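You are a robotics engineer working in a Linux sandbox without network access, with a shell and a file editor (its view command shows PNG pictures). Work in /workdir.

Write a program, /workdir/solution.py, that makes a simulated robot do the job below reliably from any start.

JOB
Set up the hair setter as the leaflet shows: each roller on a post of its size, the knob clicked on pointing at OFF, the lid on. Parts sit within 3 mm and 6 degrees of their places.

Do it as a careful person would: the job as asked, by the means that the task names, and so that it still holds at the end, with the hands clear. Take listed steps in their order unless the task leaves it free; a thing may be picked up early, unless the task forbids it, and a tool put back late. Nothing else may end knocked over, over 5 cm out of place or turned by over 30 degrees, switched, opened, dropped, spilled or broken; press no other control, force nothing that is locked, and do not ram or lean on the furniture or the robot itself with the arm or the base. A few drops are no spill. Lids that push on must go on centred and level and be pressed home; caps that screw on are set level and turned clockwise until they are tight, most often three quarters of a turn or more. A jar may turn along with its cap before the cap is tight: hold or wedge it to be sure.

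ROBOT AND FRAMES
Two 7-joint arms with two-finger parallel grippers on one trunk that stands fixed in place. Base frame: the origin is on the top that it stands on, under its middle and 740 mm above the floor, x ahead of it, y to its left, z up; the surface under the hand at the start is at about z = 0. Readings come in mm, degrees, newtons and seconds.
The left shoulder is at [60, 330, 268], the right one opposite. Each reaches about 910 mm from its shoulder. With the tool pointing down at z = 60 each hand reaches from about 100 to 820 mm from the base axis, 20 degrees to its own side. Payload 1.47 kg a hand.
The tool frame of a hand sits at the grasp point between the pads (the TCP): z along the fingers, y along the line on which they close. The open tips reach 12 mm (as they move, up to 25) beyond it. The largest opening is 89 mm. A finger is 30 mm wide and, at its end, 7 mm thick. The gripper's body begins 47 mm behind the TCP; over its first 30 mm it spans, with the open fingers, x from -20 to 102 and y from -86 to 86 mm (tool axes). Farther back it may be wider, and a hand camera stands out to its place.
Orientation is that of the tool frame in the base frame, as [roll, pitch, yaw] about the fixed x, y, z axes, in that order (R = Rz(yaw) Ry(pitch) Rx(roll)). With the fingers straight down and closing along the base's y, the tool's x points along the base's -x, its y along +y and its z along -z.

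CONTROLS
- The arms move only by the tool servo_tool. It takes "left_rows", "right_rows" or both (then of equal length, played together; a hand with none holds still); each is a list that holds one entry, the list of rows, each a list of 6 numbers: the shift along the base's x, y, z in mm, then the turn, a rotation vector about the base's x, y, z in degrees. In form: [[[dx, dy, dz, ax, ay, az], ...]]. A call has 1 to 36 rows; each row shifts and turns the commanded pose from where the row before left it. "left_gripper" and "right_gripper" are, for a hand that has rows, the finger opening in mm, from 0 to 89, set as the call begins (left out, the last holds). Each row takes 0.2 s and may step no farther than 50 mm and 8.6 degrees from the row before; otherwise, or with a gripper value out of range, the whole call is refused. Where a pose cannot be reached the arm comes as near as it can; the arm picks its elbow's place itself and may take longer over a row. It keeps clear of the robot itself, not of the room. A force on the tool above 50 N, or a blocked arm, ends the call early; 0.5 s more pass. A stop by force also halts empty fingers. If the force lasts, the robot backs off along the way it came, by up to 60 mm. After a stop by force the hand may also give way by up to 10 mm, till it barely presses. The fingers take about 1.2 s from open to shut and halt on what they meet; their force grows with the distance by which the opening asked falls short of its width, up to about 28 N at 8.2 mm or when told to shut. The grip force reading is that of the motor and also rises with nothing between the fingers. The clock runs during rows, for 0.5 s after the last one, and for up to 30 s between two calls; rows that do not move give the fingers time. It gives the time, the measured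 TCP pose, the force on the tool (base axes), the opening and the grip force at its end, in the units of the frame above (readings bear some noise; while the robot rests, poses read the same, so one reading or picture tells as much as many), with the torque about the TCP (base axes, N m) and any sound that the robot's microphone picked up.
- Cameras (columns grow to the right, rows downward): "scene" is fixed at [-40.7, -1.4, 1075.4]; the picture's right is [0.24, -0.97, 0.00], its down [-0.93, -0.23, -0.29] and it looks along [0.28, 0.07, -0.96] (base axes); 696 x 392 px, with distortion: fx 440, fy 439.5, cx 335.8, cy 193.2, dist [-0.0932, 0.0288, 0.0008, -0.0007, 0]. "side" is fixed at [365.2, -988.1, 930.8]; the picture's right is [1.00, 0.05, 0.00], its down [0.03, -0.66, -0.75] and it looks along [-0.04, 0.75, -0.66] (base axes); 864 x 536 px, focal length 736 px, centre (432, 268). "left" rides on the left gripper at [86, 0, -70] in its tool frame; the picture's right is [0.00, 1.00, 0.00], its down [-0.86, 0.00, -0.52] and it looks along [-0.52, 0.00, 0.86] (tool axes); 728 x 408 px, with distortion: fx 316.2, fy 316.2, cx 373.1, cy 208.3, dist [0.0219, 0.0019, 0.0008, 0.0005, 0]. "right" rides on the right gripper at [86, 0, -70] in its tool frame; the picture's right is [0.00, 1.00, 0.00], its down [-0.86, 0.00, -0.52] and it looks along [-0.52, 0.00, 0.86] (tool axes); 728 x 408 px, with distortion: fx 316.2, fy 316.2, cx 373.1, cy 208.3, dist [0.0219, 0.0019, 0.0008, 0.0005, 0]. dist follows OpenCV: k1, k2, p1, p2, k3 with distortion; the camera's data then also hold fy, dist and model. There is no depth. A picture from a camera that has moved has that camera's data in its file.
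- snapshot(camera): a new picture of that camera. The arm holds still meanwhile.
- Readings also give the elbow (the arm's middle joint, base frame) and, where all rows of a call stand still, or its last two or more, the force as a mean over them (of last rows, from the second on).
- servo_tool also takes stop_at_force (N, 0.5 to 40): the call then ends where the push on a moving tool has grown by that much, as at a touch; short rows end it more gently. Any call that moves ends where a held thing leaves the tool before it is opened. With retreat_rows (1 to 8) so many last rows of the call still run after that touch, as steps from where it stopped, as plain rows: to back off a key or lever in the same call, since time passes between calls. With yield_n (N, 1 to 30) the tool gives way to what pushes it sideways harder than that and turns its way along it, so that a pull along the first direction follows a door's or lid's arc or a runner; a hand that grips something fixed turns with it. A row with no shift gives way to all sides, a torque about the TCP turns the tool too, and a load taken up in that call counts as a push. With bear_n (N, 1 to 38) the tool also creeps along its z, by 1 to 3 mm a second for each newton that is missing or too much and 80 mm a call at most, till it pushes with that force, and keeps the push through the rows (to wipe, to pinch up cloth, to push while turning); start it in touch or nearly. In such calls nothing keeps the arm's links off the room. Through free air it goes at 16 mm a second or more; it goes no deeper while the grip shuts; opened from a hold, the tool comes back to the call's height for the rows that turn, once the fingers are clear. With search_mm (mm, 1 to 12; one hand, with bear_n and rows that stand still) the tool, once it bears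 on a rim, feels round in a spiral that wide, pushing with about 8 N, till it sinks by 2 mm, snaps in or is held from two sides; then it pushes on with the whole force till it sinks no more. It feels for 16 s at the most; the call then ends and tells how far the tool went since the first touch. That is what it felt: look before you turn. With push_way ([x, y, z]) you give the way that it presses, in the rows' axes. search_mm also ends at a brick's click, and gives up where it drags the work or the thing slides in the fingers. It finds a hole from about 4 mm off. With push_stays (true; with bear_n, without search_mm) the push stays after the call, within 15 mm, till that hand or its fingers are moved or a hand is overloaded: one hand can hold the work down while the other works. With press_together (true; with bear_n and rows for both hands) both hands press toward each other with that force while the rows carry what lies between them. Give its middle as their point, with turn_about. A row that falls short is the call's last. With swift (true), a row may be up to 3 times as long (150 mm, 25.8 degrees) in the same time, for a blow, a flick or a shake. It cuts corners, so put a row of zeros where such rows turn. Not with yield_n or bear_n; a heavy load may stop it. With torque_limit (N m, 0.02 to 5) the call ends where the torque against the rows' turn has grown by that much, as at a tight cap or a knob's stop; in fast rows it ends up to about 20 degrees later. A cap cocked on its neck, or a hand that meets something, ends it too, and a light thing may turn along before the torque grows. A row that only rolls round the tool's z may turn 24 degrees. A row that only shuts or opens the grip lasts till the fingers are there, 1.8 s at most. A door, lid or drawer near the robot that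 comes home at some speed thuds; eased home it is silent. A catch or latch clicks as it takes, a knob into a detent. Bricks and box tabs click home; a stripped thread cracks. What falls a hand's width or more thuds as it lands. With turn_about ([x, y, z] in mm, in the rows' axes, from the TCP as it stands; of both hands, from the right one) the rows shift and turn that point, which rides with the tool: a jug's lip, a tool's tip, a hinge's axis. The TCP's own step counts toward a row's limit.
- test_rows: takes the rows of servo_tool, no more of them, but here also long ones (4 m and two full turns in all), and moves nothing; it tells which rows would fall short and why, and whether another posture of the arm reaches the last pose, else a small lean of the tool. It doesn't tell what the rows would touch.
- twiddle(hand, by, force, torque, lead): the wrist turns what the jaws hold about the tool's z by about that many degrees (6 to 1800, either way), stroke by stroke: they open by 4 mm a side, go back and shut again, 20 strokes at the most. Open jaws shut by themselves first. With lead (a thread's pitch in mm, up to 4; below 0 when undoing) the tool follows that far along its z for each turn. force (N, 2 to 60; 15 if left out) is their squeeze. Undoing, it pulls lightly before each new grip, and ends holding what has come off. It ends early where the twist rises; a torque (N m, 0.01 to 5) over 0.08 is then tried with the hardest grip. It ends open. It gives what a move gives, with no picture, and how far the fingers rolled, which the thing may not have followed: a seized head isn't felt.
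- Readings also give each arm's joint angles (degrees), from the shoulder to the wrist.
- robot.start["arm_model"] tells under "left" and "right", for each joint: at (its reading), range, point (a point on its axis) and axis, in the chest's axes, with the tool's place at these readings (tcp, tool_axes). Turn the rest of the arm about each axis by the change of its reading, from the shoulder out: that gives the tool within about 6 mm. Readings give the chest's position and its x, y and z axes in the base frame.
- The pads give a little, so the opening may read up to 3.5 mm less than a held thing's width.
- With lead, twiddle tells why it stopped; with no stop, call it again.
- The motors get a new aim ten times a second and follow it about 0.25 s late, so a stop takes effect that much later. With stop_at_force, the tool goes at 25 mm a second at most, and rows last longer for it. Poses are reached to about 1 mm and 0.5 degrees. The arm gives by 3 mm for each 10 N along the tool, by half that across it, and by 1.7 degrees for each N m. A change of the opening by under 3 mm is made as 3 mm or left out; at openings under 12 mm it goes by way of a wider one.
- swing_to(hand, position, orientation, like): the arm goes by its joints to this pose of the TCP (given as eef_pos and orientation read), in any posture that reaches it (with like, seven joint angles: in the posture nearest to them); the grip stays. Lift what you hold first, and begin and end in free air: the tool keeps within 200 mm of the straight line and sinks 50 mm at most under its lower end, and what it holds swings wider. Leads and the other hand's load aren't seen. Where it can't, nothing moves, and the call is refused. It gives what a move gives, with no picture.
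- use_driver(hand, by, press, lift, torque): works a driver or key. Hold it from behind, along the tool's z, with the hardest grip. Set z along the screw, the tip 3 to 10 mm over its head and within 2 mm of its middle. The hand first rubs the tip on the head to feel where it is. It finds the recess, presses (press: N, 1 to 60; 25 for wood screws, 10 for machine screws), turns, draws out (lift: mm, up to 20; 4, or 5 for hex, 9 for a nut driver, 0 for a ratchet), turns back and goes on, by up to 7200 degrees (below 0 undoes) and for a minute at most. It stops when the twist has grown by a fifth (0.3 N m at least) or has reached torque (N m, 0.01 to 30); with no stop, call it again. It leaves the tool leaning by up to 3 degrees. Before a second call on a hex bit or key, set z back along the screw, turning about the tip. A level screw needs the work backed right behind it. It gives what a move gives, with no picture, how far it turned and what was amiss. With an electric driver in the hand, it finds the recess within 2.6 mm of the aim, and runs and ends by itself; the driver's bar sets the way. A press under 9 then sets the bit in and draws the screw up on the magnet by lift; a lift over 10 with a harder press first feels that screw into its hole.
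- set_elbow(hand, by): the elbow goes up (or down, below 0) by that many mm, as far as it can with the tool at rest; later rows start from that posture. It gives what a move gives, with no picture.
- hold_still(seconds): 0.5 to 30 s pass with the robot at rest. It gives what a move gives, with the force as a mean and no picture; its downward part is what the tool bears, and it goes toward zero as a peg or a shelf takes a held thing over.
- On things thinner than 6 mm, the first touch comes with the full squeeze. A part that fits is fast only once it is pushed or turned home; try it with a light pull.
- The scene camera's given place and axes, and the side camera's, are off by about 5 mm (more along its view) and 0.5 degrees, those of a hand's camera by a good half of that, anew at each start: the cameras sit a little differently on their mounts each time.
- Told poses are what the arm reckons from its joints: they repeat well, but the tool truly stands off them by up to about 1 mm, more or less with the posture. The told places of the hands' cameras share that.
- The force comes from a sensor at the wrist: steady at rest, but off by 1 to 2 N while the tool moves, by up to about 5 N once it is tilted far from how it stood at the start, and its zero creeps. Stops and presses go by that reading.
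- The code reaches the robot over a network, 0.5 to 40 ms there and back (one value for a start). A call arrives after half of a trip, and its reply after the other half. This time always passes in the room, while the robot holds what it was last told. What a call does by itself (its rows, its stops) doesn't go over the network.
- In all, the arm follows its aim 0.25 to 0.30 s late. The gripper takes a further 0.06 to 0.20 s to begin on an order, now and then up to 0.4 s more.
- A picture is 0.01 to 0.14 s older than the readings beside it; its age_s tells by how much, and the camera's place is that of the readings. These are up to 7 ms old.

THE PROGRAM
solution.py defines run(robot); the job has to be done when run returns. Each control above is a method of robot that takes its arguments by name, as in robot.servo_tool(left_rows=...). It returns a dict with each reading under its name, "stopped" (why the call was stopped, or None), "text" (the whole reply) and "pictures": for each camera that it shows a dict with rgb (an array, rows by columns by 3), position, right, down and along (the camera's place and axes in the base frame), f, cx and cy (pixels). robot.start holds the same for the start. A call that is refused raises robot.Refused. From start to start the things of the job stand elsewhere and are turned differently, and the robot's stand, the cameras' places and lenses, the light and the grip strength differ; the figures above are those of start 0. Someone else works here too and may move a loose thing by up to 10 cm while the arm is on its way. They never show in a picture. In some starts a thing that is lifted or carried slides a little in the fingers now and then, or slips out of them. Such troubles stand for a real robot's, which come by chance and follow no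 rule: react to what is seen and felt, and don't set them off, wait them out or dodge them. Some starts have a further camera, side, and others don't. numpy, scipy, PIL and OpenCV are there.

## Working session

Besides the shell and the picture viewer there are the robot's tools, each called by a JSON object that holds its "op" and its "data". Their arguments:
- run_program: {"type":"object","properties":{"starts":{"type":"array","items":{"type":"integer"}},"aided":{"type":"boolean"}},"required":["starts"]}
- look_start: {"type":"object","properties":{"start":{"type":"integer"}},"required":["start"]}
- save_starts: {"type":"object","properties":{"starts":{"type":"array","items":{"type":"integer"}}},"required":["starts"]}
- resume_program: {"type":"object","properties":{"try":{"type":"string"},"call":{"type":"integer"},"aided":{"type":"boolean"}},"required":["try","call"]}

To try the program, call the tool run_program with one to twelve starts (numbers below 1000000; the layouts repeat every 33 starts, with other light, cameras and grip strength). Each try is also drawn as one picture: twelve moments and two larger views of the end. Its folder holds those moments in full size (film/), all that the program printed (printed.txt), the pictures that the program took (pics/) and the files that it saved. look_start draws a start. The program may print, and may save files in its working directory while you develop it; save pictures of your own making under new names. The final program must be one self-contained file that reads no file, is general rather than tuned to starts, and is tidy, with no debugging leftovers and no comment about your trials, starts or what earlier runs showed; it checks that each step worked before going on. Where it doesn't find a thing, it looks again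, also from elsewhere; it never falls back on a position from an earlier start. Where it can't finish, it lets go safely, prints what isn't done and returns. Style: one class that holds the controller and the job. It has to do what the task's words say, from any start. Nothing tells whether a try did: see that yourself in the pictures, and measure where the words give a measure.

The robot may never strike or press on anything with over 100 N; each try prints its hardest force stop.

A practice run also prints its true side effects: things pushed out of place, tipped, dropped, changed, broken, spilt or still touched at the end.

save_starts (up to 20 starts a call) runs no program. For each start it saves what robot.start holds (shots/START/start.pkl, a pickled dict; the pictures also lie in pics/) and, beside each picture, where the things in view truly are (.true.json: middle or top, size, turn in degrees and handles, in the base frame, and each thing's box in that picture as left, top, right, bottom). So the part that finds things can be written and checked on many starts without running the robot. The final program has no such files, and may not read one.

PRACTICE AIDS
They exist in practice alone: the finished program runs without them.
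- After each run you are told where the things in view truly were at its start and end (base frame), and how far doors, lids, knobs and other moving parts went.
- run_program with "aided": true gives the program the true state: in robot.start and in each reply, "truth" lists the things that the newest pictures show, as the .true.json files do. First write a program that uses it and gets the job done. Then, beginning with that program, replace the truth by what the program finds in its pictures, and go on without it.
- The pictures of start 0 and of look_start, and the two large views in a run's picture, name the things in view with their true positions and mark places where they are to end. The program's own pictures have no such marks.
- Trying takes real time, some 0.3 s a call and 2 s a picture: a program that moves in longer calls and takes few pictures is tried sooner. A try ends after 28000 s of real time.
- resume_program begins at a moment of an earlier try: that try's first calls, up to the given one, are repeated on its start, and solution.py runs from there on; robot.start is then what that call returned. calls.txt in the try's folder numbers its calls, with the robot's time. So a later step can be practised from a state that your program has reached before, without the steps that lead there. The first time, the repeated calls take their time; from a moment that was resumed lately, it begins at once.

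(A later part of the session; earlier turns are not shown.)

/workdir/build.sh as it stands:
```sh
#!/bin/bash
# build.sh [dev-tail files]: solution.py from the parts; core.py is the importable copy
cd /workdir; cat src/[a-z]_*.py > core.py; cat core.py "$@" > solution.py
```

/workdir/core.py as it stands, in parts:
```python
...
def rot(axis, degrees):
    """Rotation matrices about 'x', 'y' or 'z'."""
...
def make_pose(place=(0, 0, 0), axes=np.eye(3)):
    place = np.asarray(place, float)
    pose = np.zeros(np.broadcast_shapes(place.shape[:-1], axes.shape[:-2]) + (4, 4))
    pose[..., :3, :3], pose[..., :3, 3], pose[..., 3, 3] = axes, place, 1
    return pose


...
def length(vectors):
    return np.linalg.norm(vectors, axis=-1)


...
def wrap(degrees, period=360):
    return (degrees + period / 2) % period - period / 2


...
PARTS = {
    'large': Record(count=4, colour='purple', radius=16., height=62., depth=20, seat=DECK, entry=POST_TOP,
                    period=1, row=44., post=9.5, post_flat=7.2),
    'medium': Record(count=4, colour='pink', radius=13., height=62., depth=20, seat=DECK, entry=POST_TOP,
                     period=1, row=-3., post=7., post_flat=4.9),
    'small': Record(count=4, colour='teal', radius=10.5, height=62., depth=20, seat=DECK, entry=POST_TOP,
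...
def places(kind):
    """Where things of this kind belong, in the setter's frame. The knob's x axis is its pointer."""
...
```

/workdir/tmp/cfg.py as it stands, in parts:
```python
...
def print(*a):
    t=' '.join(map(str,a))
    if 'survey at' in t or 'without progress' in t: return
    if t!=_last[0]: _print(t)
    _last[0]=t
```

```bash
cd /workdir; ./build.sh; awk 'length>120' solution.py; python -m pyflakes solution.py 2>&1 | head; diff tmp/solution_run027.py solution.py; cp solution.py tmp/solution_run032.py
```

```text
python3.13: No module named pyflakes
619c619
< RESTING, ANYHOW = (2, 2, .05, .05, .05, 4), (5, 5, 5, 10, 10, 10)
---
> RESTING, SLID, ANYHOW = (2, 2, .05, .05, .05, 4), (2, 2, 2, 2, 2, 3), (5, 5, 5, 10, 10, 10)
708,709c708,709
< def search_level(views, pose, shape, screens, shift, turn):
<     """The pose, within a level shift and a turn about the vertical, whose edges fit best."""
---
> def search(views, pose, shape, screens, steps, count, blur):
>     """Of the poses that the steps lead to, so many whose edges fit best. The blur is in half pixels."""
713,714c713,720
<         return pose
<     scores = cv2.blur(np.tanh(2 * drops).astype(np.float32), (3, 1))
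---
>         return [pose]
>     scores = cv2.blur(np.tanh(2 * drops).astype(np.float32), (blur, 1))
>     columns = np.clip(np.rint(2 * (steps @ motion.T + reach)).astype(int), 0, 4 * reach)
>     return [nudged(pose, step) for step in steps[np.argsort(-scores[np.arange(len(scores)), columns].sum(1))[:count]]]
> 
> 
> def search_level(views, pose, shape, screens, shift, turn):
>     """The pose, within a level shift and a turn about the vertical, whose edges fit best."""
717,718c723
<     columns = np.clip(np.rint(2 * (steps @ motion.T + reach)).astype(int), 0, 4 * reach)
<     return nudged(pose, steps[scores[np.arange(len(scores)), columns].sum(1).argmax()])
---
>     return search(views, pose, shape, screens, steps, 1, 3)[0]
834c839
<     return fit
---
>     return refit_lid(views, fit, screens) if kind == 'lid' and guess[2, 3] > 20 else fit
840a846,849
> def fullest_fit(fits):
>     return max(fits, key=lambda fit: fit.share)
> 
> 
876a886,895
> def refit_lid(views, fit, screens):
>     """Seeks a clearly better fit among poses swivelled about the handle: the lid's inner lines mimic its outline."""
>     best, shape = fit, thing_shape('lid', fit.pose)
>     for steps in np.random.default_rng(0).normal(0, (1, 1, 3, 2.5, 2.5, 2.5), (5, 30000, 6)):
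>         steps[:, :3] += np.cross((LID_TOP + 13) * best.pose[:3, 2], np.radians(steps[:, 3:]))
>         guesses = search(views, best.pose, shape, screens, steps, 12, 9)
>         best = fullest_fit([best] + [fit_shape(views, guess, shape, screens, SLID) for guess in guesses])
>     return best if best.share > fit.share + .06 else fit
> 
> 
886,887c905
<         slid = max((fit_shape(views, guess, shape, screens, (2, 2, 2, 2, 2, 3)) for guess in guesses),
<                    key=lambda other: other.share)
---
>         slid = fullest_fit(fit_shape(views, guess, shape, screens, SLID) for guess in guesses)
888a907,908
>     if kind == 'lid':
>         return refit_lid(views, fit, screens)
1238a1259,1264
>     def feel_down(self, hand, goals):
>         """Goes gently through tool poses at which the fingers should touch nothing."""
>         self.move(hand, goals, stop_at_force=4)
>         if length((self.tool(hand) - goals[-1])[:3, 3]) > 3:
>             raise RuntimeError('the fingers have met something')
> 
1617,1619c1643
<         self.move(hand, way.path[[NEAR, GOAL]], stop_at_force=4)
<         if length((self.tool(hand) - way.path[GOAL])[:3, 3]) > 3:
<             raise RuntimeError('the fingers have met something')
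---
>         self.feel_down(hand, way.path[[NEAR, GOAL]])
1708,1711c1732,1734
<             self.move(hand, [way.path[NEAR - 1], shifted(way.path[GOAL], UP * -4)], stop_at_force=4)
<             for force in (22, 38):
<                 if not self.clicked:
<                     self.move(hand, [], rest=12, bear_n=force, yield_n=3, push_way=[0, 0, -1])
---
>             self.feel_down(hand, [way.path[NEAR - 1], shifted(way.path[GOAL], UP * 5)])
>             # One press without a let-up: a knob that springs back from its catch may turn.
>             self.move(hand, [], rest=18, bear_n=38, yield_n=3, push_way=[0, 0, -1])
```

{"op": "run_program", "data": {"starts": [987664,6607]}}

```text
start 987664: the program ran to its end; ended at 453 s after 331 calls; force stops 0; side effects: none; picture: runs/032_start987664/film.png
truly, at the start (base frame, mm): hair setter base middle [328.0, -167.0, 46.0], turned -62.0 degrees; large roller middle [425.0, 67.0, 31.0], turned 152.0 degrees; large roller middle [446.0, 253.0, 31.0], turned 93.0 degrees; large roller middle [70.0, 74.0, 31.0], turned 108.0 degrees; large roller middle [238.0, 308.0, 31.0], turned -125.0 degrees; medium roller middle [129.0, 163.0, 31.0], turned 115.0 degrees; medium roller middle [256.0, 47.0, 31.0], turned -71.0 degrees; medium roller middle [358.0, 129.0, 31.0], turned 138.0 degrees; medium roller middle [190.0, 133.0, 31.0], turned 55.0 degrees; small roller middle [199.0, 28.0, 31.0], turned 123.0 degrees; small roller middle [457.0, 207.0, 31.0], turned -87.0 degrees; small roller middle [140.0, -8.0, 31.0], turned 168.0 degrees; small roller middle [359.0, 50.0, 31.0], turned -93.0 degrees; clip holder middle [89.0, -211.0, 21.0], turned 57.0 degrees; setter lid middle [387.0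, -498.0, 48.0], turned 114.0 degrees; heat knob middle [240.0, -429.0, 9.0], turned -42.0 degrees
truly, at the end (base frame, mm): hair setter base middle [328.0, -167.0, 46.0], turned -62.0 degrees; large roller middle [317.0, -54.0, 73.0], turned 120.0 degrees; large roller middle [338.0, -94.0, 73.0], turned 76.0 degrees; large roller middle [382.0, -175.0, 73.0], turned 1.0 degrees; large roller middle [360.0, -134.0, 73.0], turned 147.0 degrees; medium roller middle [340.0, -197.0, 73.0], turned 113.0 degrees; medium roller middle [275.0, -75.0, 73.0], turned -73.0 degrees; medium roller middle [297.0, -116.0, 73.0], turned 165.0 degrees; medium roller middle [319.0, -156.0, 73.0], turned 39.0 degrees; small roller middle [238.0, -95.0, 73.0], turned 91.0 degrees; small roller middle [282.0, -177.0, 73.0], turned -148.0 degrees; small roller middle [260.0, -136.0, 73.0], turned 151.0 degrees; small roller middle [304.0, -217.0, 73.0], turned -124.0 degrees; clip holder middle [412.0, -239.0, 63.0], turned -61.0 degrees; setter lid middle [312.0, -136.0, 90.0], turned 118.0 degrees; heat knob middle [341.0, -277.0, 52.0], turned -61.0 degrees

start 6607: the program ran to its end; ended at 438 s after 330 calls; force stops 0; side effects: none; picture: runs/032_start6607/film.png
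truly, at the start (base frame, mm): hair setter base middle [328.0, -167.0, 46.0], turned -62.0 degrees; large roller middle [425.0, 67.0, 31.0], turned 152.0 degrees; large roller middle [446.0, 253.0, 31.0], turned 93.0 degrees; large roller middle [70.0, 74.0, 31.0], turned 108.0 degrees; large roller middle [238.0, 308.0, 31.0], turned -125.0 degrees; medium roller middle [129.0, 163.0, 31.0], turned 115.0 degrees; medium roller middle [256.0, 47.0, 31.0], turned -71.0 degrees; medium roller middle [358.0, 129.0, 31.0], turned 138.0 degrees; medium roller middle [190.0, 133.0, 31.0], turned 55.0 degrees; small roller middle [199.0, 28.0, 31.0], turned 123.0 degrees; small roller middle [457.0, 207.0, 31.0], turned -87.0 degrees; small roller middle [140.0, -8.0, 31.0], turned 168.0 degrees; small roller middle [359.0, 50.0, 31.0], turned -93.0 degrees; clip holder middle [89.0, -211.0, 21.0], turned 57.0 degrees; setter lid middle [387.0, -498.0, 48.0], turned 114.0 degrees; heat knob middle [240.0, -429.0, 9.0], turned -42.0 degrees
truly, at the end (base frame, mm): hair setter base middle [328.0, -167.0, 46.0], turned -62.0 degrees; large roller middle [317.0, -53.0, 73.0], turned -180.0 degrees; large roller middle [339.0, -94.0, 73.0], turned 77.0 degrees; large roller middle [382.0, -175.0, 73.0], turned 1.0 degrees; large roller middle [360.0, -134.0, 73.0], turned -97.0 degrees; medium roller middle [297.0, -116.0, 73.0], turned 38.0 degrees; medium roller middle [275.0, -76.0, 73.0], turned -72.0 degrees; medium roller middle [340.0, -197.0, 73.0], turned 62.0 degrees; medium roller middle [319.0, -156.0, 73.0], turned 53.0 degrees; small roller middle [239.0, -95.0, 73.0], turned 152.0 degrees; small roller middle [282.0, -177.0, 73.0], turned -164.0 degrees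; small roller middle [260.0, -136.0, 73.0], turned 151.0 degrees; small roller middle [303.0, -217.0, 73.0], turned -109.0 degrees; clip holder middle [412.0, -238.0, 63.0], turned -61.0 degrees; setter lid middle [311.0, -134.0, 90.0], turned 118.0 degrees; heat knob middle [341.0, -277.0, 52.0], turned -61.0 degrees
```

{"op": "run_program", "data": {"starts": [66012,102691,150324,198049,256641,299973,363368,433342,561582,666690,774078,897038]}}

```text
start 66012: the program ran to its end; ended at 483 s after 344 calls; force stops 0; side effects: none; picture: runs/033_start66012/film.png
truly, at the start (base frame, mm): hair setter base middle [233.0, -90.0, 46.0], turned 165.0 degrees; large roller middle [402.0, 247.0, 31.0], turned -164.0 degrees; large roller middle [291.0, 308.0, 31.0], turned 106.0 degrees; large roller middle [209.0, 254.0, 31.0], turned -99.0 degrees; large roller middle [96.0, 239.0, 31.0], turned -81.0 degrees; medium roller middle [113.0, 187.0, 31.0], turned -155.0 degrees; medium roller middle [365.0, 150.0, 31.0], turned 3.0 degrees; medium roller middle [412.0, 174.0, 31.0], turned 103.0 degrees; medium roller middle [212.0, 332.0, 31.0], turned -66.0 degrees; small roller middle [91.0, 91.0, 31.0], turned 35.0 degrees; small roller middle [435.0, 298.0, 31.0], turned -110.0 degrees; small roller middle [324.0, 217.0, 31.0], turned 170.0 degrees; small roller middle [264.0, 204.0, 31.0], turned -34.0 degrees; clip holder middle [295.0, -342.0, 21.0], turned 124.0 degrees; setter lid middle [429.0, -364.0, 48.0], turned -92.0 degrees; heat knob middle [224.0, -305.0, 9.0], turned -173.0 degrees
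truly, at the end (base frame, mm): hair setter base middle [233.0, -90.0, 46.0], turned 165.0 degrees; large roller middle [324.0, -160.0, 73.0], turned 136.0 degrees; large roller middle [279.0, -148.0, 73.0], turned 46.0 degrees; large roller middle [235.0, -136.0, 73.0], turned -174.0 degrees; large roller middle [191.0, -124.0, 73.0], turned 145.0 degrees; medium roller middle [247.0, -91.0, 73.0], turned -65.0 degrees; medium roller middle [292.0, -103.0, 73.0], turned 4.0 degrees; medium roller middle [202.0, -78.0, 73.0], turned 28.0 degrees; medium roller middle [335.0, -114.0, 73.0], turned -82.0 degrees; small roller middle [302.0, -62.0, 73.0], turned 52.0 degrees; small roller middle [347.0, -74.0, 73.0], turned -126.0 degrees; small roller middle [258.0, -50.0, 73.0], turned 139.0 degrees; small roller middle [213.0, -38.0, 73.0], turned -79.0 degrees; clip holder middle [123.0, -103.0, 63.0], turned 166.0 degrees; setter lid middle [269.0, -99.0, 90.0], turned -15.0 degrees; heat knob middle [144.0, -25.0, 52.0], turned 166.0 degrees

start 102691: the program ran to its end; ended at 446 s after 328 calls; force stops 0; side effects: none; picture: runs/033_start102691/film.png
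truly, at the start (base frame, mm): hair setter base middle [355.0, -111.0, 46.0], turned -6.0 degrees; large roller middle [435.0, 126.0, 31.0], turned -81.0 degrees; large roller middle [236.0, 243.0, 31.0], turned 10.0 degrees; large roller middle [103.0, 19.0, 31.0], turned -133.0 degrees; large roller middle [217.0, 300.0, 31.0], turned 153.0 degrees; medium roller middle [94.0, 125.0, 31.0], turned 77.0 degrees; medium roller middle [305.0, 37.0, 31.0], turned 99.0 degrees; medium roller middle [253.0, 139.0, 31.0], turned -175.0 degrees; medium roller middle [283.0, 314.0, 31.0], turned -151.0 degrees; small roller middle [159.0, -3.0, 31.0], turned -8.0 degrees; small roller middle [372.0, 195.0, 31.0], turned -157.0 degrees; small roller middle [308.0, 151.0, 31.0], turned -95.0 degrees; small roller middle [353.0, 70.0, 31.0], turned -85.0 degrees; clip holder middle [115.0, -439.0, 21.0], turned 150.0 degrees; setter lid middle [343.0, -395.0, 48.0], turned 107.0 degrees; heat knob middle [356.0, -582.0, 9.0], turned -127.0 degrees
truly, at the end (base frame, mm): hair setter base middle [355.0, -111.0, 46.0], turned -6.0 degrees; large roller middle [392.0, -71.0, 73.0], turned -102.0 degrees; large roller middle [347.0, -67.0, 73.0], turned -69.0 degrees; large roller middle [255.0, -58.0, 73.0], turned -138.0 degrees; large roller middle [301.0, -62.0, 73.0], turned 104.0 degrees; medium roller middle [342.0, -113.0, 73.0], turned -20.0 degrees; medium roller middle [250.0, -104.0, 73.0], turned 123.0 degrees; medium roller middle [388.0, -118.0, 73.0], turned 164.0 degrees; medium roller middle [297.0, -108.0, 73.0], turned -126.0 degrees; small roller middle [338.0, -155.0, 73.0], turned -88.0 degrees; small roller middle [247.0, -145.0, 73.0], turned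 137.0 degrees; small roller middle [292.0, -151.0, 73.0], turned -147.0 degrees; small roller middle [384.0, -159.0, 73.0], turned -105.0 degrees; clip holder middle [462.0, -81.0, 63.0], turned -3.0 degrees; setter lid middle [319.0, -107.0, 90.0], turned 175.0 degrees; heat knob middle [454.0, -161.0, 52.0], turned -7.0 degrees

start 150324: the program ran to its end; ended at 478 s after 342 calls; force stops 0; side effects: none; picture: runs/033_start150324/film.png
truly, at the start (base frame, mm): hair setter base middle [287.0, 177.0, 46.0], turned -178.0 degrees; large roller middle [384.0, 579.0, 31.0], turned 33.0 degrees; large roller middle [543.0, 625.0, 31.0], turned -120.0 degrees; large roller middle [105.0, 493.0, 31.0], turned -76.0 degrees; large roller middle [66.0, 602.0, 31.0], turned -100.0 degrees; medium roller middle [212.0, 649.0, 31.0], turned -171.0 degrees; medium roller middle [208.0, 343.0, 31.0], turned 75.0 degrees; medium roller middle [250.0, 594.0, 31.0], turned 42.0 degrees; medium roller middle [236.0, 703.0, 31.0], turned -99.0 degrees; small roller middle [171.0, 463.0, 31.0], turned -166.0 degrees; small roller middle [436.0, 596.0, 31.0], turned 44.0 degrees; small roller middle [311.0, 405.0, 31.0], turned 63.0 degrees; small roller middle [308.0, 479.0, 31.0], turned -69.0 degrees; clip holder middle [97.0, 9.0, 21.0], turned -154.0 degrees; setter lid middle [349.0, -91.0, 48.0], turned -66.0 degrees; heat knob middle [47.0, 125.0, 9.0], turned 16.0 degrees
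truly, at the end (base frame, mm): hair setter base middle [287.0, 177.0, 46.0], turned -178.0 degrees; large roller middle [347.0, 134.0, 73.0], turned -55.0 degrees; large roller middle [393.0, 136.0, 73.0], turned 166.0 degrees; large roller middle [255.0, 132.0, 73.0], turned -135.0 degrees; large roller middle [302.0, 133.0, 73.0], turned 157.0 degrees; medium roller middle [300.0, 180.0, 73.0], turned 145.0 degrees; medium roller middle [254.0, 179.0, 73.0], turned 16.0 degrees; medium roller middle [391.0, 182.0, 73.0], turned -61.0 degrees; medium roller middle [346.0, 181.0, 73.0], turned 128.0 degrees; small roller middle [252.0, 221.0, 73.0], turned 60.0 degrees; small roller middle [391.0, 225.0, 73.0], turned -14.0 degrees; small roller middle [299.0, 222.0, 73.0], turned 19.0 degrees; small roller middle [345.0, 224.0, 73.0], turned -98.0 degrees; clip holder middle [185.0, 134.0, 63.0], turned -179.0 degrees; setter lid middle [323.0, 178.0, 90.0], turned 2.0 degrees; heat knob middle [183.0, 214.0, 52.0], turned -180.0 degrees

start 198049: the program ran to its end; ended at 518 s after 362 calls; force stops 0; side effects: none; picture: runs/033_start198049/film.png
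truly, at the start (base frame, mm): hair setter base middle [258.0, -14.0, 46.0], turned -1.0 degrees; large roller middle [399.0, 305.0, 31.0], turned 172.0 degrees; large roller middle [398.0, 369.0, 31.0], turned -90.0 degrees; large roller middle [229.0, 191.0, 31.0], turned -131.0 degrees; large roller middle [168.0, 405.0, 31.0], turned -68.0 degrees; medium roller middle [213.0, 247.0, 31.0], turned -53.0 degrees; medium roller middle [309.0, 154.0, 31.0], turned -83.0 degrees; medium roller middle [239.0, 307.0, 31.0], turned -124.0 degrees; medium roller middle [243.0, 409.0, 31.0], turned 34.0 degrees; small roller middle [143.0, 187.0, 31.0], turned 116.0 degrees; small roller middle [342.0, 317.0, 31.0], turned -19.0 degrees; small roller middle [337.0, 268.0, 31.0], turned 86.0 degrees; small roller middle [287.0, 222.0, 31.0], turned 6.0 degrees; clip holder middle [359.0, -236.0, 21.0], turned -117.0 degrees; setter lid middle [530.0, -410.0, 48.0], turned -121.0 degrees; heat knob middle [199.0, -346.0, 9.0], turned 161.0 degrees
truly, at the end (base frame, mm): hair setter base middle [258.0, -14.0, 46.0], turned -1.0 degrees; large roller middle [245.0, 30.0, 73.0], turned 126.0 degrees; large roller middle [199.0, 30.0, 73.0], turned -150.0 degrees; large roller middle [291.0, 30.0, 73.0], turned -147.0 degrees; large roller middle [153.0, 31.0, 73.0], turned -79.0 degrees; medium roller middle [291.0, -17.0, 73.0], turned -39.0 degrees; medium roller middle [199.0, -16.0, 73.0], turned -144.0 degrees; medium roller middle [245.0, -16.0, 73.0], turned 161.0 degrees; medium roller middle [153.0, -16.0, 73.0], turned -41.0 degrees; small roller middle [198.0, -58.0, 73.0], turned 71.0 degrees; small roller middle [244.0, -59.0, 73.0], turned -65.0 degrees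; small roller middle [291.0, -60.0, 73.0], turned 26.0 degrees; small roller middle [152.0, -58.0, 73.0], turned -22.0 degrees; clip holder middle [361.0, 25.0, 63.0], turned -1.0 degrees; setter lid middle [222.0, -12.0, 90.0], turned -1.0 degrees; heat knob middle [360.0, -55.0, 52.0], turned -3.0 degrees
Looking again: the clip holder has left the fingers.

start 256641: the program ran to its end; ended at 762 s after 505 calls; force stops 0; side effects: none; picture: runs/033_start256641/film.png
truly, at the start (base frame, mm): hair setter base middle [342.0, -48.0, 46.0], turned -91.0 degrees; large roller middle [388.0, 216.0, 31.0], turned 47.0 degrees; large roller middle [453.0, 350.0, 31.0], turned -33.0 degrees; large roller middle [281.0, 250.0, 31.0], turned -7.0 degrees; large roller middle [208.0, 449.0, 31.0], turned 123.0 degrees; medium roller middle [119.0, 169.0, 31.0], turned 69.0 degrees; medium roller middle [310.0, 155.0, 31.0], turned 32.0 degrees; medium roller middle [185.0, 327.0, 31.0], turned 110.0 degrees; medium roller middle [170.0, 379.0, 31.0], turned -55.0 degrees; small roller middle [163.0, 127.0, 31.0], turned -88.0 degrees; small roller middle [534.0, 290.0, 31.0], turned -38.0 degrees; small roller middle [347.0, 295.0, 31.0], turned 24.0 degrees; small roller middle [466.0, 209.0, 31.0], turned -124.0 degrees; clip holder middle [176.0, 19.0, 21.0], turned -65.0 degrees; setter lid middle [332.0, -309.0, 48.0], turned -179.0 degrees; heat knob middle [90.0, -172.0, 9.0], turned -39.0 degrees
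truly, at the end (base frame, mm): hair setter base middle [342.0, -48.0, 46.0], turned -91.0 degrees; large roller middle [386.0, -36.0, 73.0], turned 158.0 degrees; large roller middle [386.0, 11.0, 73.0], turned -52.0 degrees; large roller middle [388.0, 57.0, 73.0], turned -37.0 degrees; large roller middle [386.0, -82.0, 73.0], turned 48.0 degrees; medium roller middle [340.0, 11.0, 73.0], turned 54.0 degrees; medium roller middle [340.0, 57.0, 73.0], turned 31.0 degrees; medium roller middle [339.0, -81.0, 73.0], turned 139.0 degrees; medium roller middle [339.0, -36.0, 73.0], turned -71.0 degrees; small roller middle [298.0, 57.0, 73.0], turned -104.0 degrees; small roller middle [297.0, -81.0, 73.0], turned -86.0 degrees; small roller middle [297.0, -35.0, 73.0], turned -7.0 degrees; small roller middle [298.0, 11.0, 73.0], turned -140.0 degrees; clip holder middle [381.0, -152.0, 63.0], turned -87.0 degrees; setter lid middle [343.0, -12.0, 90.0], turned -91.0 degrees; heat knob middle [301.0, -151.0, 52.0], turned -91.0 degrees
Looking again: the large roller has left the fingers.
Looking again: a large roller is not where it was.
Looking again: the large roller has left the fingers.
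Looking again: a knob is not where it was.

start 299973: the program ran to its end; ended at 550 s after 369 calls; force stops 0; side effects: none; picture: runs/033_start299973/film.png
truly, at the start (base frame, mm): hair setter base middle [288.0, 63.0, 46.0], turned -87.0 degrees; large roller middle [438.0, 258.0, 31.0], turned 137.0 degrees; large roller middle [423.0, 502.0, 31.0], turned 51.0 degrees; large roller middle [216.0, 305.0, 31.0], turned -118.0 degrees; large roller middle [127.0, 433.0, 31.0], turned -53.0 degrees; medium roller middle [122.0, 249.0, 31.0], turned 101.0 degrees; medium roller middle [342.0, 253.0, 31.0], turned -53.0 degrees; medium roller middle [382.0, 371.0, 31.0], turned 102.0 degrees; medium roller middle [247.0, 364.0, 31.0], turned -81.0 degrees; small roller middle [241.0, 242.0, 31.0], turned -114.0 degrees; small roller middle [401.0, 326.0, 31.0], turned 122.0 degrees; small roller middle [308.0, 315.0, 31.0], turned 1.0 degrees; small roller middle [469.0, 125.0, 31.0], turned -49.0 degrees; clip holder middle [213.0, -176.0, 21.0], turned 68.0 degrees; setter lid middle [438.0, -196.0, 48.0], turned -82.0 degrees; heat knob middle [348.0, -388.0, 9.0], turned 126.0 degrees
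truly, at the end (base frame, mm): hair setter base middle [288.0, 63.0, 46.0], turned -87.0 degrees; large roller middle [327.0, 170.0, 73.0], turned 125.0 degrees; large roller middle [330.0, 124.0, 73.0], turned 4.0 degrees; large roller middle [332.0, 78.0, 73.0], turned -130.0 degrees; large roller middle [335.0, 32.0, 73.0], turned -171.0 degrees; medium roller middle [282.0, 122.0, 73.0], turned 165.0 degrees; medium roller middle [280.0, 168.0, 73.0], turned -94.0 degrees; medium roller middle [284.0, 75.0, 73.0], turned 75.0 degrees; medium roller middle [287.0, 30.0, 73.0], turned -124.0 degrees; small roller middle [238.0, 165.0, 73.0], turned -140.0 degrees; small roller middle [240.0, 119.0, 73.0], turned 109.0 degrees; small roller middle [245.0, 27.0, 73.0], turned -12.0 degrees; small roller middle [243.0, 74.0, 73.0], turned -62.0 degrees; clip holder middle [334.0, -38.0, 63.0], turned -86.0 degrees; setter lid middle [287.0, 98.0, 90.0], turned -87.0 degrees; heat knob middle [254.0, -42.0, 52.0], turned -86.0 degrees
Looking again: a large roller is not where it was.

start 363368: the program ran to its end; ended at 459 s after 329 calls; force stops 0; side effects: none; picture: runs/033_start363368/film.png
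truly, at the start (base frame, mm): hair setter base middle [359.0, 243.0, 46.0], turned -166.0 degrees; large roller middle [513.0, 442.0, 31.0], turned -72.0 degrees; large roller middle [591.0, 676.0, 31.0], turned 109.0 degrees; large roller middle [144.0, 568.0, 31.0], turned -90.0 degrees; large roller middle [258.0, 724.0, 31.0], turned 47.0 degrees; medium roller middle [292.0, 619.0, 31.0], turned -68.0 degrees; medium roller middle [403.0, 413.0, 31.0], turned 49.0 degrees; medium roller middle [353.0, 593.0, 31.0], turned -124.0 degrees; medium roller middle [399.0, 644.0, 31.0], turned 158.0 degrees; small roller middle [175.0, 452.0, 31.0], turned 171.0 degrees; small roller middle [454.0, 606.0, 31.0], turned 179.0 degrees; small roller middle [323.0, 485.0, 31.0], turned -162.0 degrees; small roller middle [538.0, 382.0, 31.0], turned 88.0 degrees; clip holder middle [212.0, 55.0, 21.0], turned 96.0 degrees; setter lid middle [384.0, -129.0, 48.0], turned 106.0 degrees; heat knob middle [106.0, 23.0, 9.0], turned -144.0 degrees
truly, at the end (base frame, mm): hair setter base middle [359.0, 243.0, 46.0], turned -166.0 degrees; large roller middle [472.0, 225.0, 73.0], turned -119.0 degrees; large roller middle [428.0, 214.0, 73.0], turned 63.0 degrees; large roller middle [338.0, 193.0, 73.0], turned -136.0 degrees; large roller middle [383.0, 204.0, 73.0], turned -60.0 degrees; medium roller middle [461.0, 271.0, 73.0], turned -129.0 degrees; medium roller middle [416.0, 261.0, 73.0], turned 48.0 degrees; medium roller middle [327.0, 239.0, 73.0], turned -170.0 degrees; medium roller middle [371.0, 250.0, 73.0], turned 141.0 degrees; small roller middle [317.0, 279.0, 73.0], turned 49.0 degrees; small roller middle [406.0, 301.0, 73.0], turned 118.0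 degrees; small roller middle [362.0, 290.0, 73.0], turned 151.0 degrees; small roller middle [451.0, 312.0, 73.0], turned 85.0 degrees; clip holder middle [268.0, 180.0, 63.0], turned -164.0 degrees; setter lid middle [395.0, 252.0, 90.0], turned -166.0 degrees; heat knob middle [250.0, 258.0, 52.0], turned -167.0 degrees

start 433342: the program ran to its end; ended at 623 s after 420 calls; force stops 0; side effects: none; picture: runs/033_start433342/film.png
truly, at the start (base frame, mm): hair setter base middle [312.0, -262.0, 46.0], turned -68.0 degrees; large roller middle [368.0, -26.0, 31.0], turned 43.0 degrees; large roller middle [496.0, 162.0, 31.0], turned 71.0 degrees; large roller middle [144.0, 34.0, 31.0], turned -104.0 degrees; large roller middle [124.0, 209.0, 31.0], turned -107.0 degrees; medium roller middle [351.0, 89.0, 31.0], turned 125.0 degrees; medium roller middle [303.0, -12.0, 31.0], turned -69.0 degrees; medium roller middle [239.0, 144.0, 31.0], turned -3.0 degrees; medium roller middle [393.0, 253.0, 31.0], turned 141.0 degrees; small roller middle [219.0, 69.0, 31.0], turned -74.0 degrees; small roller middle [416.0, 140.0, 31.0], turned 173.0 degrees; small roller middle [270.0, 52.0, 31.0], turned -153.0 degrees; small roller middle [332.0, 37.0, 31.0], turned -6.0 degrees; clip holder middle [120.0, -224.0, 21.0], turned 156.0 degrees; setter lid middle [361.0, -577.0, 48.0], turned -25.0 degrees; heat knob middle [174.0, -533.0, 9.0], turned -59.0 degrees
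truly, at the end (base frame, mm): hair setter base middle [312.0, -262.0, 46.0], turned -68.0 degrees; large roller middle [314.0, -148.0, 73.0], turned 20.0 degrees; large roller middle [331.0, -191.0, 73.0], turned 33.0 degrees; large roller middle [348.0, -234.0, 73.0], turned -139.0 degrees; large roller middle [366.0, -277.0, 73.0], turned -43.0 degrees; medium roller middle [321.0, -293.0, 73.0], turned 56.0 degrees; medium roller middle [270.0, -166.0, 73.0], turned -77.0 degrees; medium roller middle [288.0, -209.0, 73.0], turned -41.0 degrees; medium roller middle [305.0, -251.0, 73.0], turned 32.0 degrees; small roller middle [283.0, -310.0, 73.0], turned 158.0 degrees; small roller middle [231.0, -182.0, 73.0], turned 166.0 degrees; small roller middle [266.0, -267.0, 73.0], turned -175.0 degrees; small roller middle [248.0, -225.0, 73.0], turned -78.0 degrees; clip holder middle [388.0, -342.0, 63.0], turned -71.0 degrees; setter lid middle [299.0, -229.0, 90.0], turned 112.0 degrees; heat knob middle [314.0, -373.0, 52.0], turned -68.0 degrees
Looking again: the large roller has left the fingers.

start 561582: the program ran to its end; ended at 447 s after 329 calls; force stops 0; side effects: none; picture: runs/033_start561582/film.png
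truly, at the start (base frame, mm): hair setter base middle [331.0, 297.0, 46.0], turned -173.0 degrees; large roller middle [432.0, 442.0, 31.0], turned -16.0 degrees; large roller middle [381.0, 685.0, 31.0], turned 91.0 degrees; large roller middle [231.0, 542.0, 31.0], turned -87.0 degrees; large roller middle [116.0, 613.0, 31.0], turned -97.0 degrees; medium roller middle [102.0, 482.0, 31.0], turned 172.0 degrees; medium roller middle [217.0, 444.0, 31.0], turned -105.0 degrees; medium roller middle [240.0, 642.0, 31.0], turned -77.0 degrees; medium roller middle [304.0, 684.0, 31.0], turned 19.0 degrees; small roller middle [187.0, 526.0, 31.0], turned -96.0 degrees; small roller middle [307.0, 593.0, 31.0], turned 45.0 degrees; small roller middle [345.0, 534.0, 31.0], turned -14.0 degrees; small roller middle [358.0, 465.0, 31.0], turned 114.0 degrees; clip holder middle [173.0, -152.0, 21.0], turned -110.0 degrees; setter lid middle [374.0, 49.0, 48.0], turned -4.0 degrees; heat knob middle [133.0, 32.0, 9.0], turned -48.0 degrees
truly, at the end (base frame, mm): hair setter base middle [331.0, 297.0, 46.0], turned -173.0 degrees; large roller middle [441.0, 265.0, 73.0], turned -39.0 degrees; large roller middle [394.0, 260.0, 73.0], turned 8.0 degrees; large roller middle [350.0, 255.0, 73.0], turned -141.0 degrees; large roller middle [304.0, 249.0, 73.0], turned -166.0 degrees; medium roller middle [298.0, 296.0, 73.0], turned 164.0 degrees; medium roller middle [389.0, 307.0, 73.0], turned -99.0 degrees; medium roller middle [344.0, 301.0, 73.0], turned -146.0 degrees; medium roller middle [436.0, 312.0, 73.0], turned -34.0 degrees; small roller middle [293.0, 338.0, 73.0], turned -164.0 degrees; small roller middle [385.0, 348.0, 73.0], turned -25.0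 degrees; small roller middle [339.0, 343.0, 73.0], turned -81.0 degrees; small roller middle [431.0, 353.0, 73.0], turned 105.0 degrees; clip holder middle [233.0, 246.0, 63.0], turned -175.0 degrees; setter lid middle [368.0, 302.0, 90.0], turned 7.0 degrees; heat knob middle [224.0, 325.0, 52.0], turned -173.0 degrees

start 666690: the program ran to its end; ended at 495 s after 350 calls; force stops 0; side effects: none; picture: runs/033_start666690/film.png
truly, at the start (base frame, mm): hair setter base middle [330.0, -146.0, 46.0], turned -85.0 degrees; large roller middle [363.0, 160.0, 31.0], turned -174.0 degrees; large roller middle [421.0, 295.0, 31.0], turned -122.0 degrees; large roller middle [220.0, 89.0, 31.0], turned 90.0 degrees; large roller middle [90.0, 191.0, 31.0], turned -116.0 degrees; medium roller middle [172.0, 57.0, 31.0], turned -129.0 degrees; medium roller middle [386.0, 58.0, 31.0], turned 51.0 degrees; medium roller middle [261.0, 149.0, 31.0], turned -103.0 degrees; medium roller middle [357.0, 221.0, 31.0], turned -102.0 degrees; small roller middle [166.0, -6.0, 31.0], turned 55.0 degrees; small roller middle [308.0, 182.0, 31.0], turned 172.0 degrees; small roller middle [280.0, 85.0, 31.0], turned 118.0 degrees; small roller middle [457.0, 55.0, 31.0], turned 14.0 degrees; clip holder middle [298.0, -373.0, 21.0], turned 107.0 degrees; setter lid middle [455.0, -424.0, 48.0], turned -172.0 degrees; heat knob middle [196.0, -321.0, 9.0], turned 102.0 degrees
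truly, at the end (base frame, mm): hair setter base middle [330.0, -146.0, 46.0], turned -85.0 degrees; large roller middle [365.0, -37.0, 73.0], turned 176.0 degrees; large roller middle [368.0, -83.0, 73.0], turned -132.0 degrees; large roller middle [372.0, -128.0, 73.0], turned 5.0 degrees; large roller middle [377.0, -174.0, 73.0], turned -141.0 degrees; medium roller middle [325.0, -133.0, 73.0], turned -140.0 degrees; medium roller middle [317.0, -41.0, 73.0], turned 71.0 degrees; medium roller middle [322.0, -87.0, 73.0], turned -97.0 degrees; medium roller middle [330.0, -179.0, 73.0], turned 158.0 degrees; small roller middle [284.0, -136.0, 73.0], turned 31.0 degrees; small roller middle [288.0, -182.0, 73.0], turned 177.0 degrees; small roller middle [276.0, -45.0, 73.0], turned 109.0 degrees; small roller middle [280.0, -91.0, 73.0], turned 20.0 degrees; clip holder middle [380.0, -244.0, 63.0], turned -84.0 degrees; setter lid middle [327.0, -110.0, 90.0], turned -85.0 degrees; heat knob middle [300.0, -252.0, 52.0], turned -85.0 degrees
Looking again: a large roller is not where it was.

start 774078: the program ran to its end; ended at 464 s after 333 calls; force stops 0; side effects: none; picture: runs/033_start774078/film.png
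truly, at the start (base frame, mm): hair setter base middle [388.0, -57.0, 46.0], turned 95.0 degrees; large roller middle [575.0, 251.0, 31.0], turned 56.0 degrees; large roller middle [462.0, 430.0, 31.0], turned 143.0 degrees; large roller middle [162.0, 168.0, 31.0], turned -128.0 degrees; large roller middle [417.0, 341.0, 31.0], turned -29.0 degrees; medium roller middle [414.0, 233.0, 31.0], turned -57.0 degrees; medium roller middle [327.0, 164.0, 31.0], turned 31.0 degrees; medium roller middle [332.0, 418.0, 31.0], turned 134.0 degrees; medium roller middle [259.0, 530.0, 31.0], turned -20.0 degrees; small roller middle [185.0, 216.0, 31.0], turned -101.0 degrees; small roller middle [401.0, 286.0, 31.0], turned -50.0 degrees; small roller middle [409.0, 131.0, 31.0], turned -106.0 degrees; small roller middle [479.0, 133.0, 31.0], turned 179.0 degrees; clip holder middle [103.0, -51.0, 21.0], turned 109.0 degrees; setter lid middle [525.0, -389.0, 48.0], turned -151.0 degrees; heat knob middle [350.0, -289.0, 9.0], turned -103.0 degrees
truly, at the end (base frame, mm): hair setter base middle [388.0, -57.0, 46.0], turned 95.0 degrees; large roller middle [349.0, -120.0, 73.0], turned 46.0 degrees; large roller middle [345.0, -73.0, 73.0], turned 87.0 degrees; large roller middle [353.0, -166.0, 73.0], turned -139.0 degrees; large roller middle [342.0, -28.0, 73.0], turned -40.0 degrees; medium roller middle [388.0, -23.0, 73.0], turned -109.0 degrees; medium roller middle [396.0, -115.0, 73.0], turned 35.0 degrees; medium roller middle [392.0, -70.0, 73.0], turned 123.0 degrees; medium roller middle [400.0, -162.0, 73.0], turned -89.0 degrees; small roller middle [442.0, -158.0, 73.0], turned -125.0 degrees; small roller middle [437.0, -111.0, 73.0], turned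 -60.0 degrees; small roller middle [429.0, -20.0, 73.0], turned -102.0 degrees; small roller middle [434.0, -66.0, 73.0], turned 139.0 degrees; clip holder middle [340.0, 42.0, 63.0], turned 96.0 degrees; setter lid middle [392.0, -92.0, 90.0], turned -85.0 degrees; heat knob middle [419.0, 49.0, 52.0], turned 95.0 degrees

start 897038: the program ran to its end; ended at 480 s after 336 calls; force stops 0; side effects: none; picture: runs/033_start897038/film.png
truly, at the start (base frame, mm): hair setter base middle [303.0, 67.0, 46.0], turned 85.0 degrees; large roller middle [417.0, 329.0, 31.0], turned -174.0 degrees; large roller middle [487.0, 462.0, 31.0], turned -13.0 degrees; large roller middle [280.0, 335.0, 31.0], turned 116.0 degrees; large roller middle [112.0, 464.0, 31.0], turned -131.0 degrees; medium roller middle [316.0, 455.0, 31.0], turned -53.0 degrees; medium roller middle [215.0, 283.0, 31.0], turned 1.0 degrees; medium roller middle [186.0, 414.0, 31.0], turned 62.0 degrees; medium roller middle [256.0, 554.0, 31.0], turned 89.0 degrees; small roller middle [107.0, 228.0, 31.0], turned 39.0 degrees; small roller middle [473.0, 341.0, 31.0], turned 132.0 degrees; small roller middle [254.0, 248.0, 31.0], turned -179.0 degrees; small roller middle [356.0, 257.0, 31.0], turned -83.0 degrees; clip holder middle [108.0, 73.0, 21.0], turned 8.0 degrees; setter lid middle [458.0, -202.0, 48.0], turned 167.0 degrees; heat knob middle [193.0, -140.0, 9.0], turned -164.0 degrees
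truly, at the end (base frame, mm): hair setter base middle [303.0, 67.0, 46.0], turned 85.0 degrees; large roller middle [262.0, 103.0, 73.0], turned -178.0 degrees; large roller middle [251.0, -34.0, 73.0], turned -78.0 degrees; large roller middle [259.0, 57.0, 73.0], turned 97.0 degrees; large roller middle [255.0, 11.0, 73.0], turned 59.0 degrees; medium roller middle [309.0, 99.0, 73.0], turned -133.0 degrees; medium roller middle [305.0, 54.0, 73.0], turned -18.0 degrees; medium roller middle [298.0, -38.0, 73.0], turned -3.0 degrees; medium roller middle [302.0, 8.0, 73.0], turned 54.0 degrees; small roller middle [340.0, -42.0, 73.0], turned 79.0 degrees; small roller middle [344.0, 4.0, 73.0], turned 97.0 degrees; small roller middle [347.0, 50.0, 73.0], turned 147.0 degrees; small roller middle [351.0, 96.0, 73.0], turned -104.0 degrees; clip holder middle [271.0, 173.0, 63.0], turned 85.0 degrees; setter lid middle [301.0, 32.0, 90.0], turned -95.0 degrees; heat knob middle [351.0, 166.0, 52.0], turned 86.0 degrees
```

```bash
cd /workdir; cmp solution.py runs/033_start897038/solution.py && echo same; grep -n "open(\|pickle\|truth\|environ\|^import\|^from\|^class " solution.py; python - <<'E'
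from core import *
R={987664:((328,-167,-62),(412,-239,-61),(312,-136,118),(341,-277,-61)),6607:((328,-167,-62),(412,-238,-61),(311,-134,118),(341,-277,-61)),
66012:((233,-90,165),(123,-103,166),(269,-99,-15),(144,-25,166)),102691:((355,-111,-6),(462,-81,-3),(319,-107,175),(454,-161,-7)),
150324:((287,177,-178),(185,134,-179),(323,178,2),(183,214,-180)),198049:((258,-14,-1),(361,25,-1),(222,-12,-1),(360,-55,-3)),
256641:((342,-48,-91),(381,-152,-87),(343,-12,-91),(301,-151,-91)),299973:((288,63,-87),(334,-38,-86),(287,98,-87),(254,-42,-86)),
363368:((359,243,-166),(268,180,-164),(395,252,-166),(250,258,-167)),433342:((312,-262,-68),(388,-342,-71),(299,-229,112),(314,-373,-68)),
561582:((331,297,-173),(233,246,-175),(368,302,7),(224,325,-173)),666690:((330,-146,-85),(380,-244,-84),(327,-110,-85),(300,-252,-85)),
774078:((388,-57,95),(340,42,96),(392,-92,-85),(419,49,95)),897038:((303,67,85),(271,173,85),(301,32,-95),(351,166,86))}
for n,(b,*r) in R.items():
    S=make_pose([*b[:2],0],rot('z',b[2]))@make_pose([-36,0,0])
    print(n,[(k,round(float(length((S@places(k)[0])[:2,3]-t[:2])),1),wrap(t[2]-b[2],PARTS[k].period)) for k,t in zip(('holder','lid','knob'),r)])
E
```

```text
same
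7:from itertools import product
8:from types import SimpleNamespace as Record
10:import cv2
11:import numpy as np
12:from scipy.spatial.transform import Rotation
1206:class HairSetterJob:
987664 [('holder', 0.4, 1.0), ('lid', 1.2, 0.0), ('knob', 0.3, 1.0)]
6607 [('holder', 1.2, 1.0), ('lid', 1.2, 0.0), ('knob', 0.3, 1.0)]
66012 [('holder', 1.0, 1.0), ('lid', 1.3, 0.0), ('knob', 0.3, 1.0)]
102691 [('holder', 1.1, 3.0), ('lid', 0.3, 1.0), ('knob', 0.9, -1.0)]
150324 [('holder', 0.7, -1.0), ('lid', 0.3, 0.0), ('knob', 0.7, -2.0)]
198049 [('holder', 1.1, 0.0), ('lid', 1.4, 0.0), ('knob', 0.8, -2.0)]
256641 [('holder', 0.9, 4.0), ('lid', 0.4, 0.0), ('knob', 1.1, 0.0)]
299973 [('holder', 0.7, 1.0), ('lid', 1.3, 0.0), ('knob', 0.6, 1.0)]
363368 [('holder', 1.0, 2.0), ('lid', 1.1, 0.0), ('knob', 1.3, -1.0)]
433342 [('holder', 0.6, -3.0), ('lid', 0.6, 0.0), ('knob', 0.7, 0.0)]
561582 [('holder', 1.4, -2.0), ('lid', 1.4, 0.0), ('knob', 0.9, 0.0)]
666690 [('holder', 1.6, 1.0), ('lid', 0.2, 0.0), ('knob', 0.9, 0.0)]
774078 [('holder', 0.8, 1.0), ('lid', 1.2, 0.0), ('knob', 0.2, 0.0)]
897038 [('holder', 1.1, 0.0), ('lid', 1.4, 0.0), ('knob', 0.8, 1.0)]
```

View /workdir/runs/033_start256641/film.png

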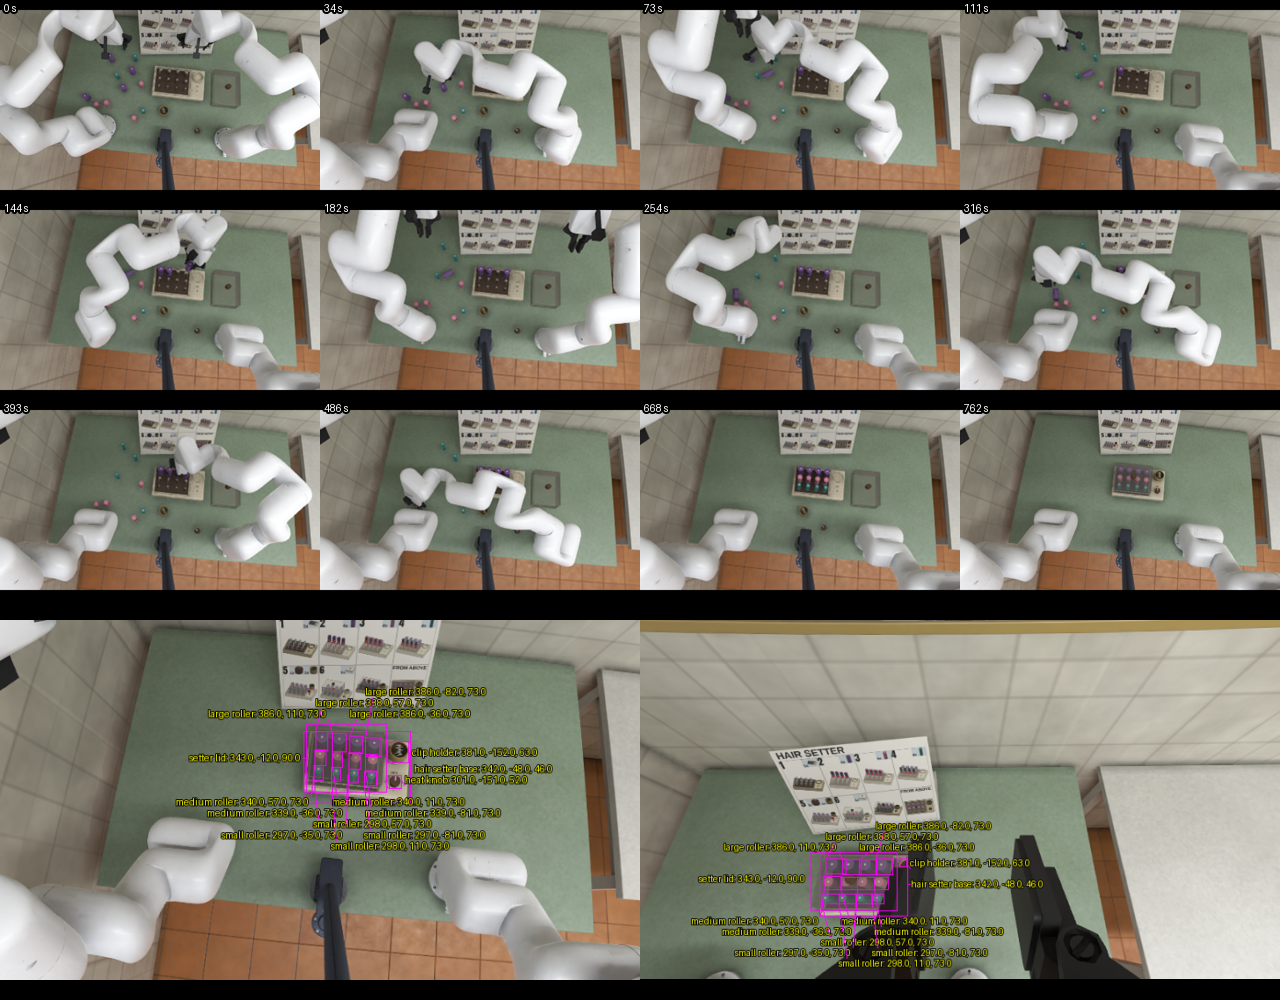

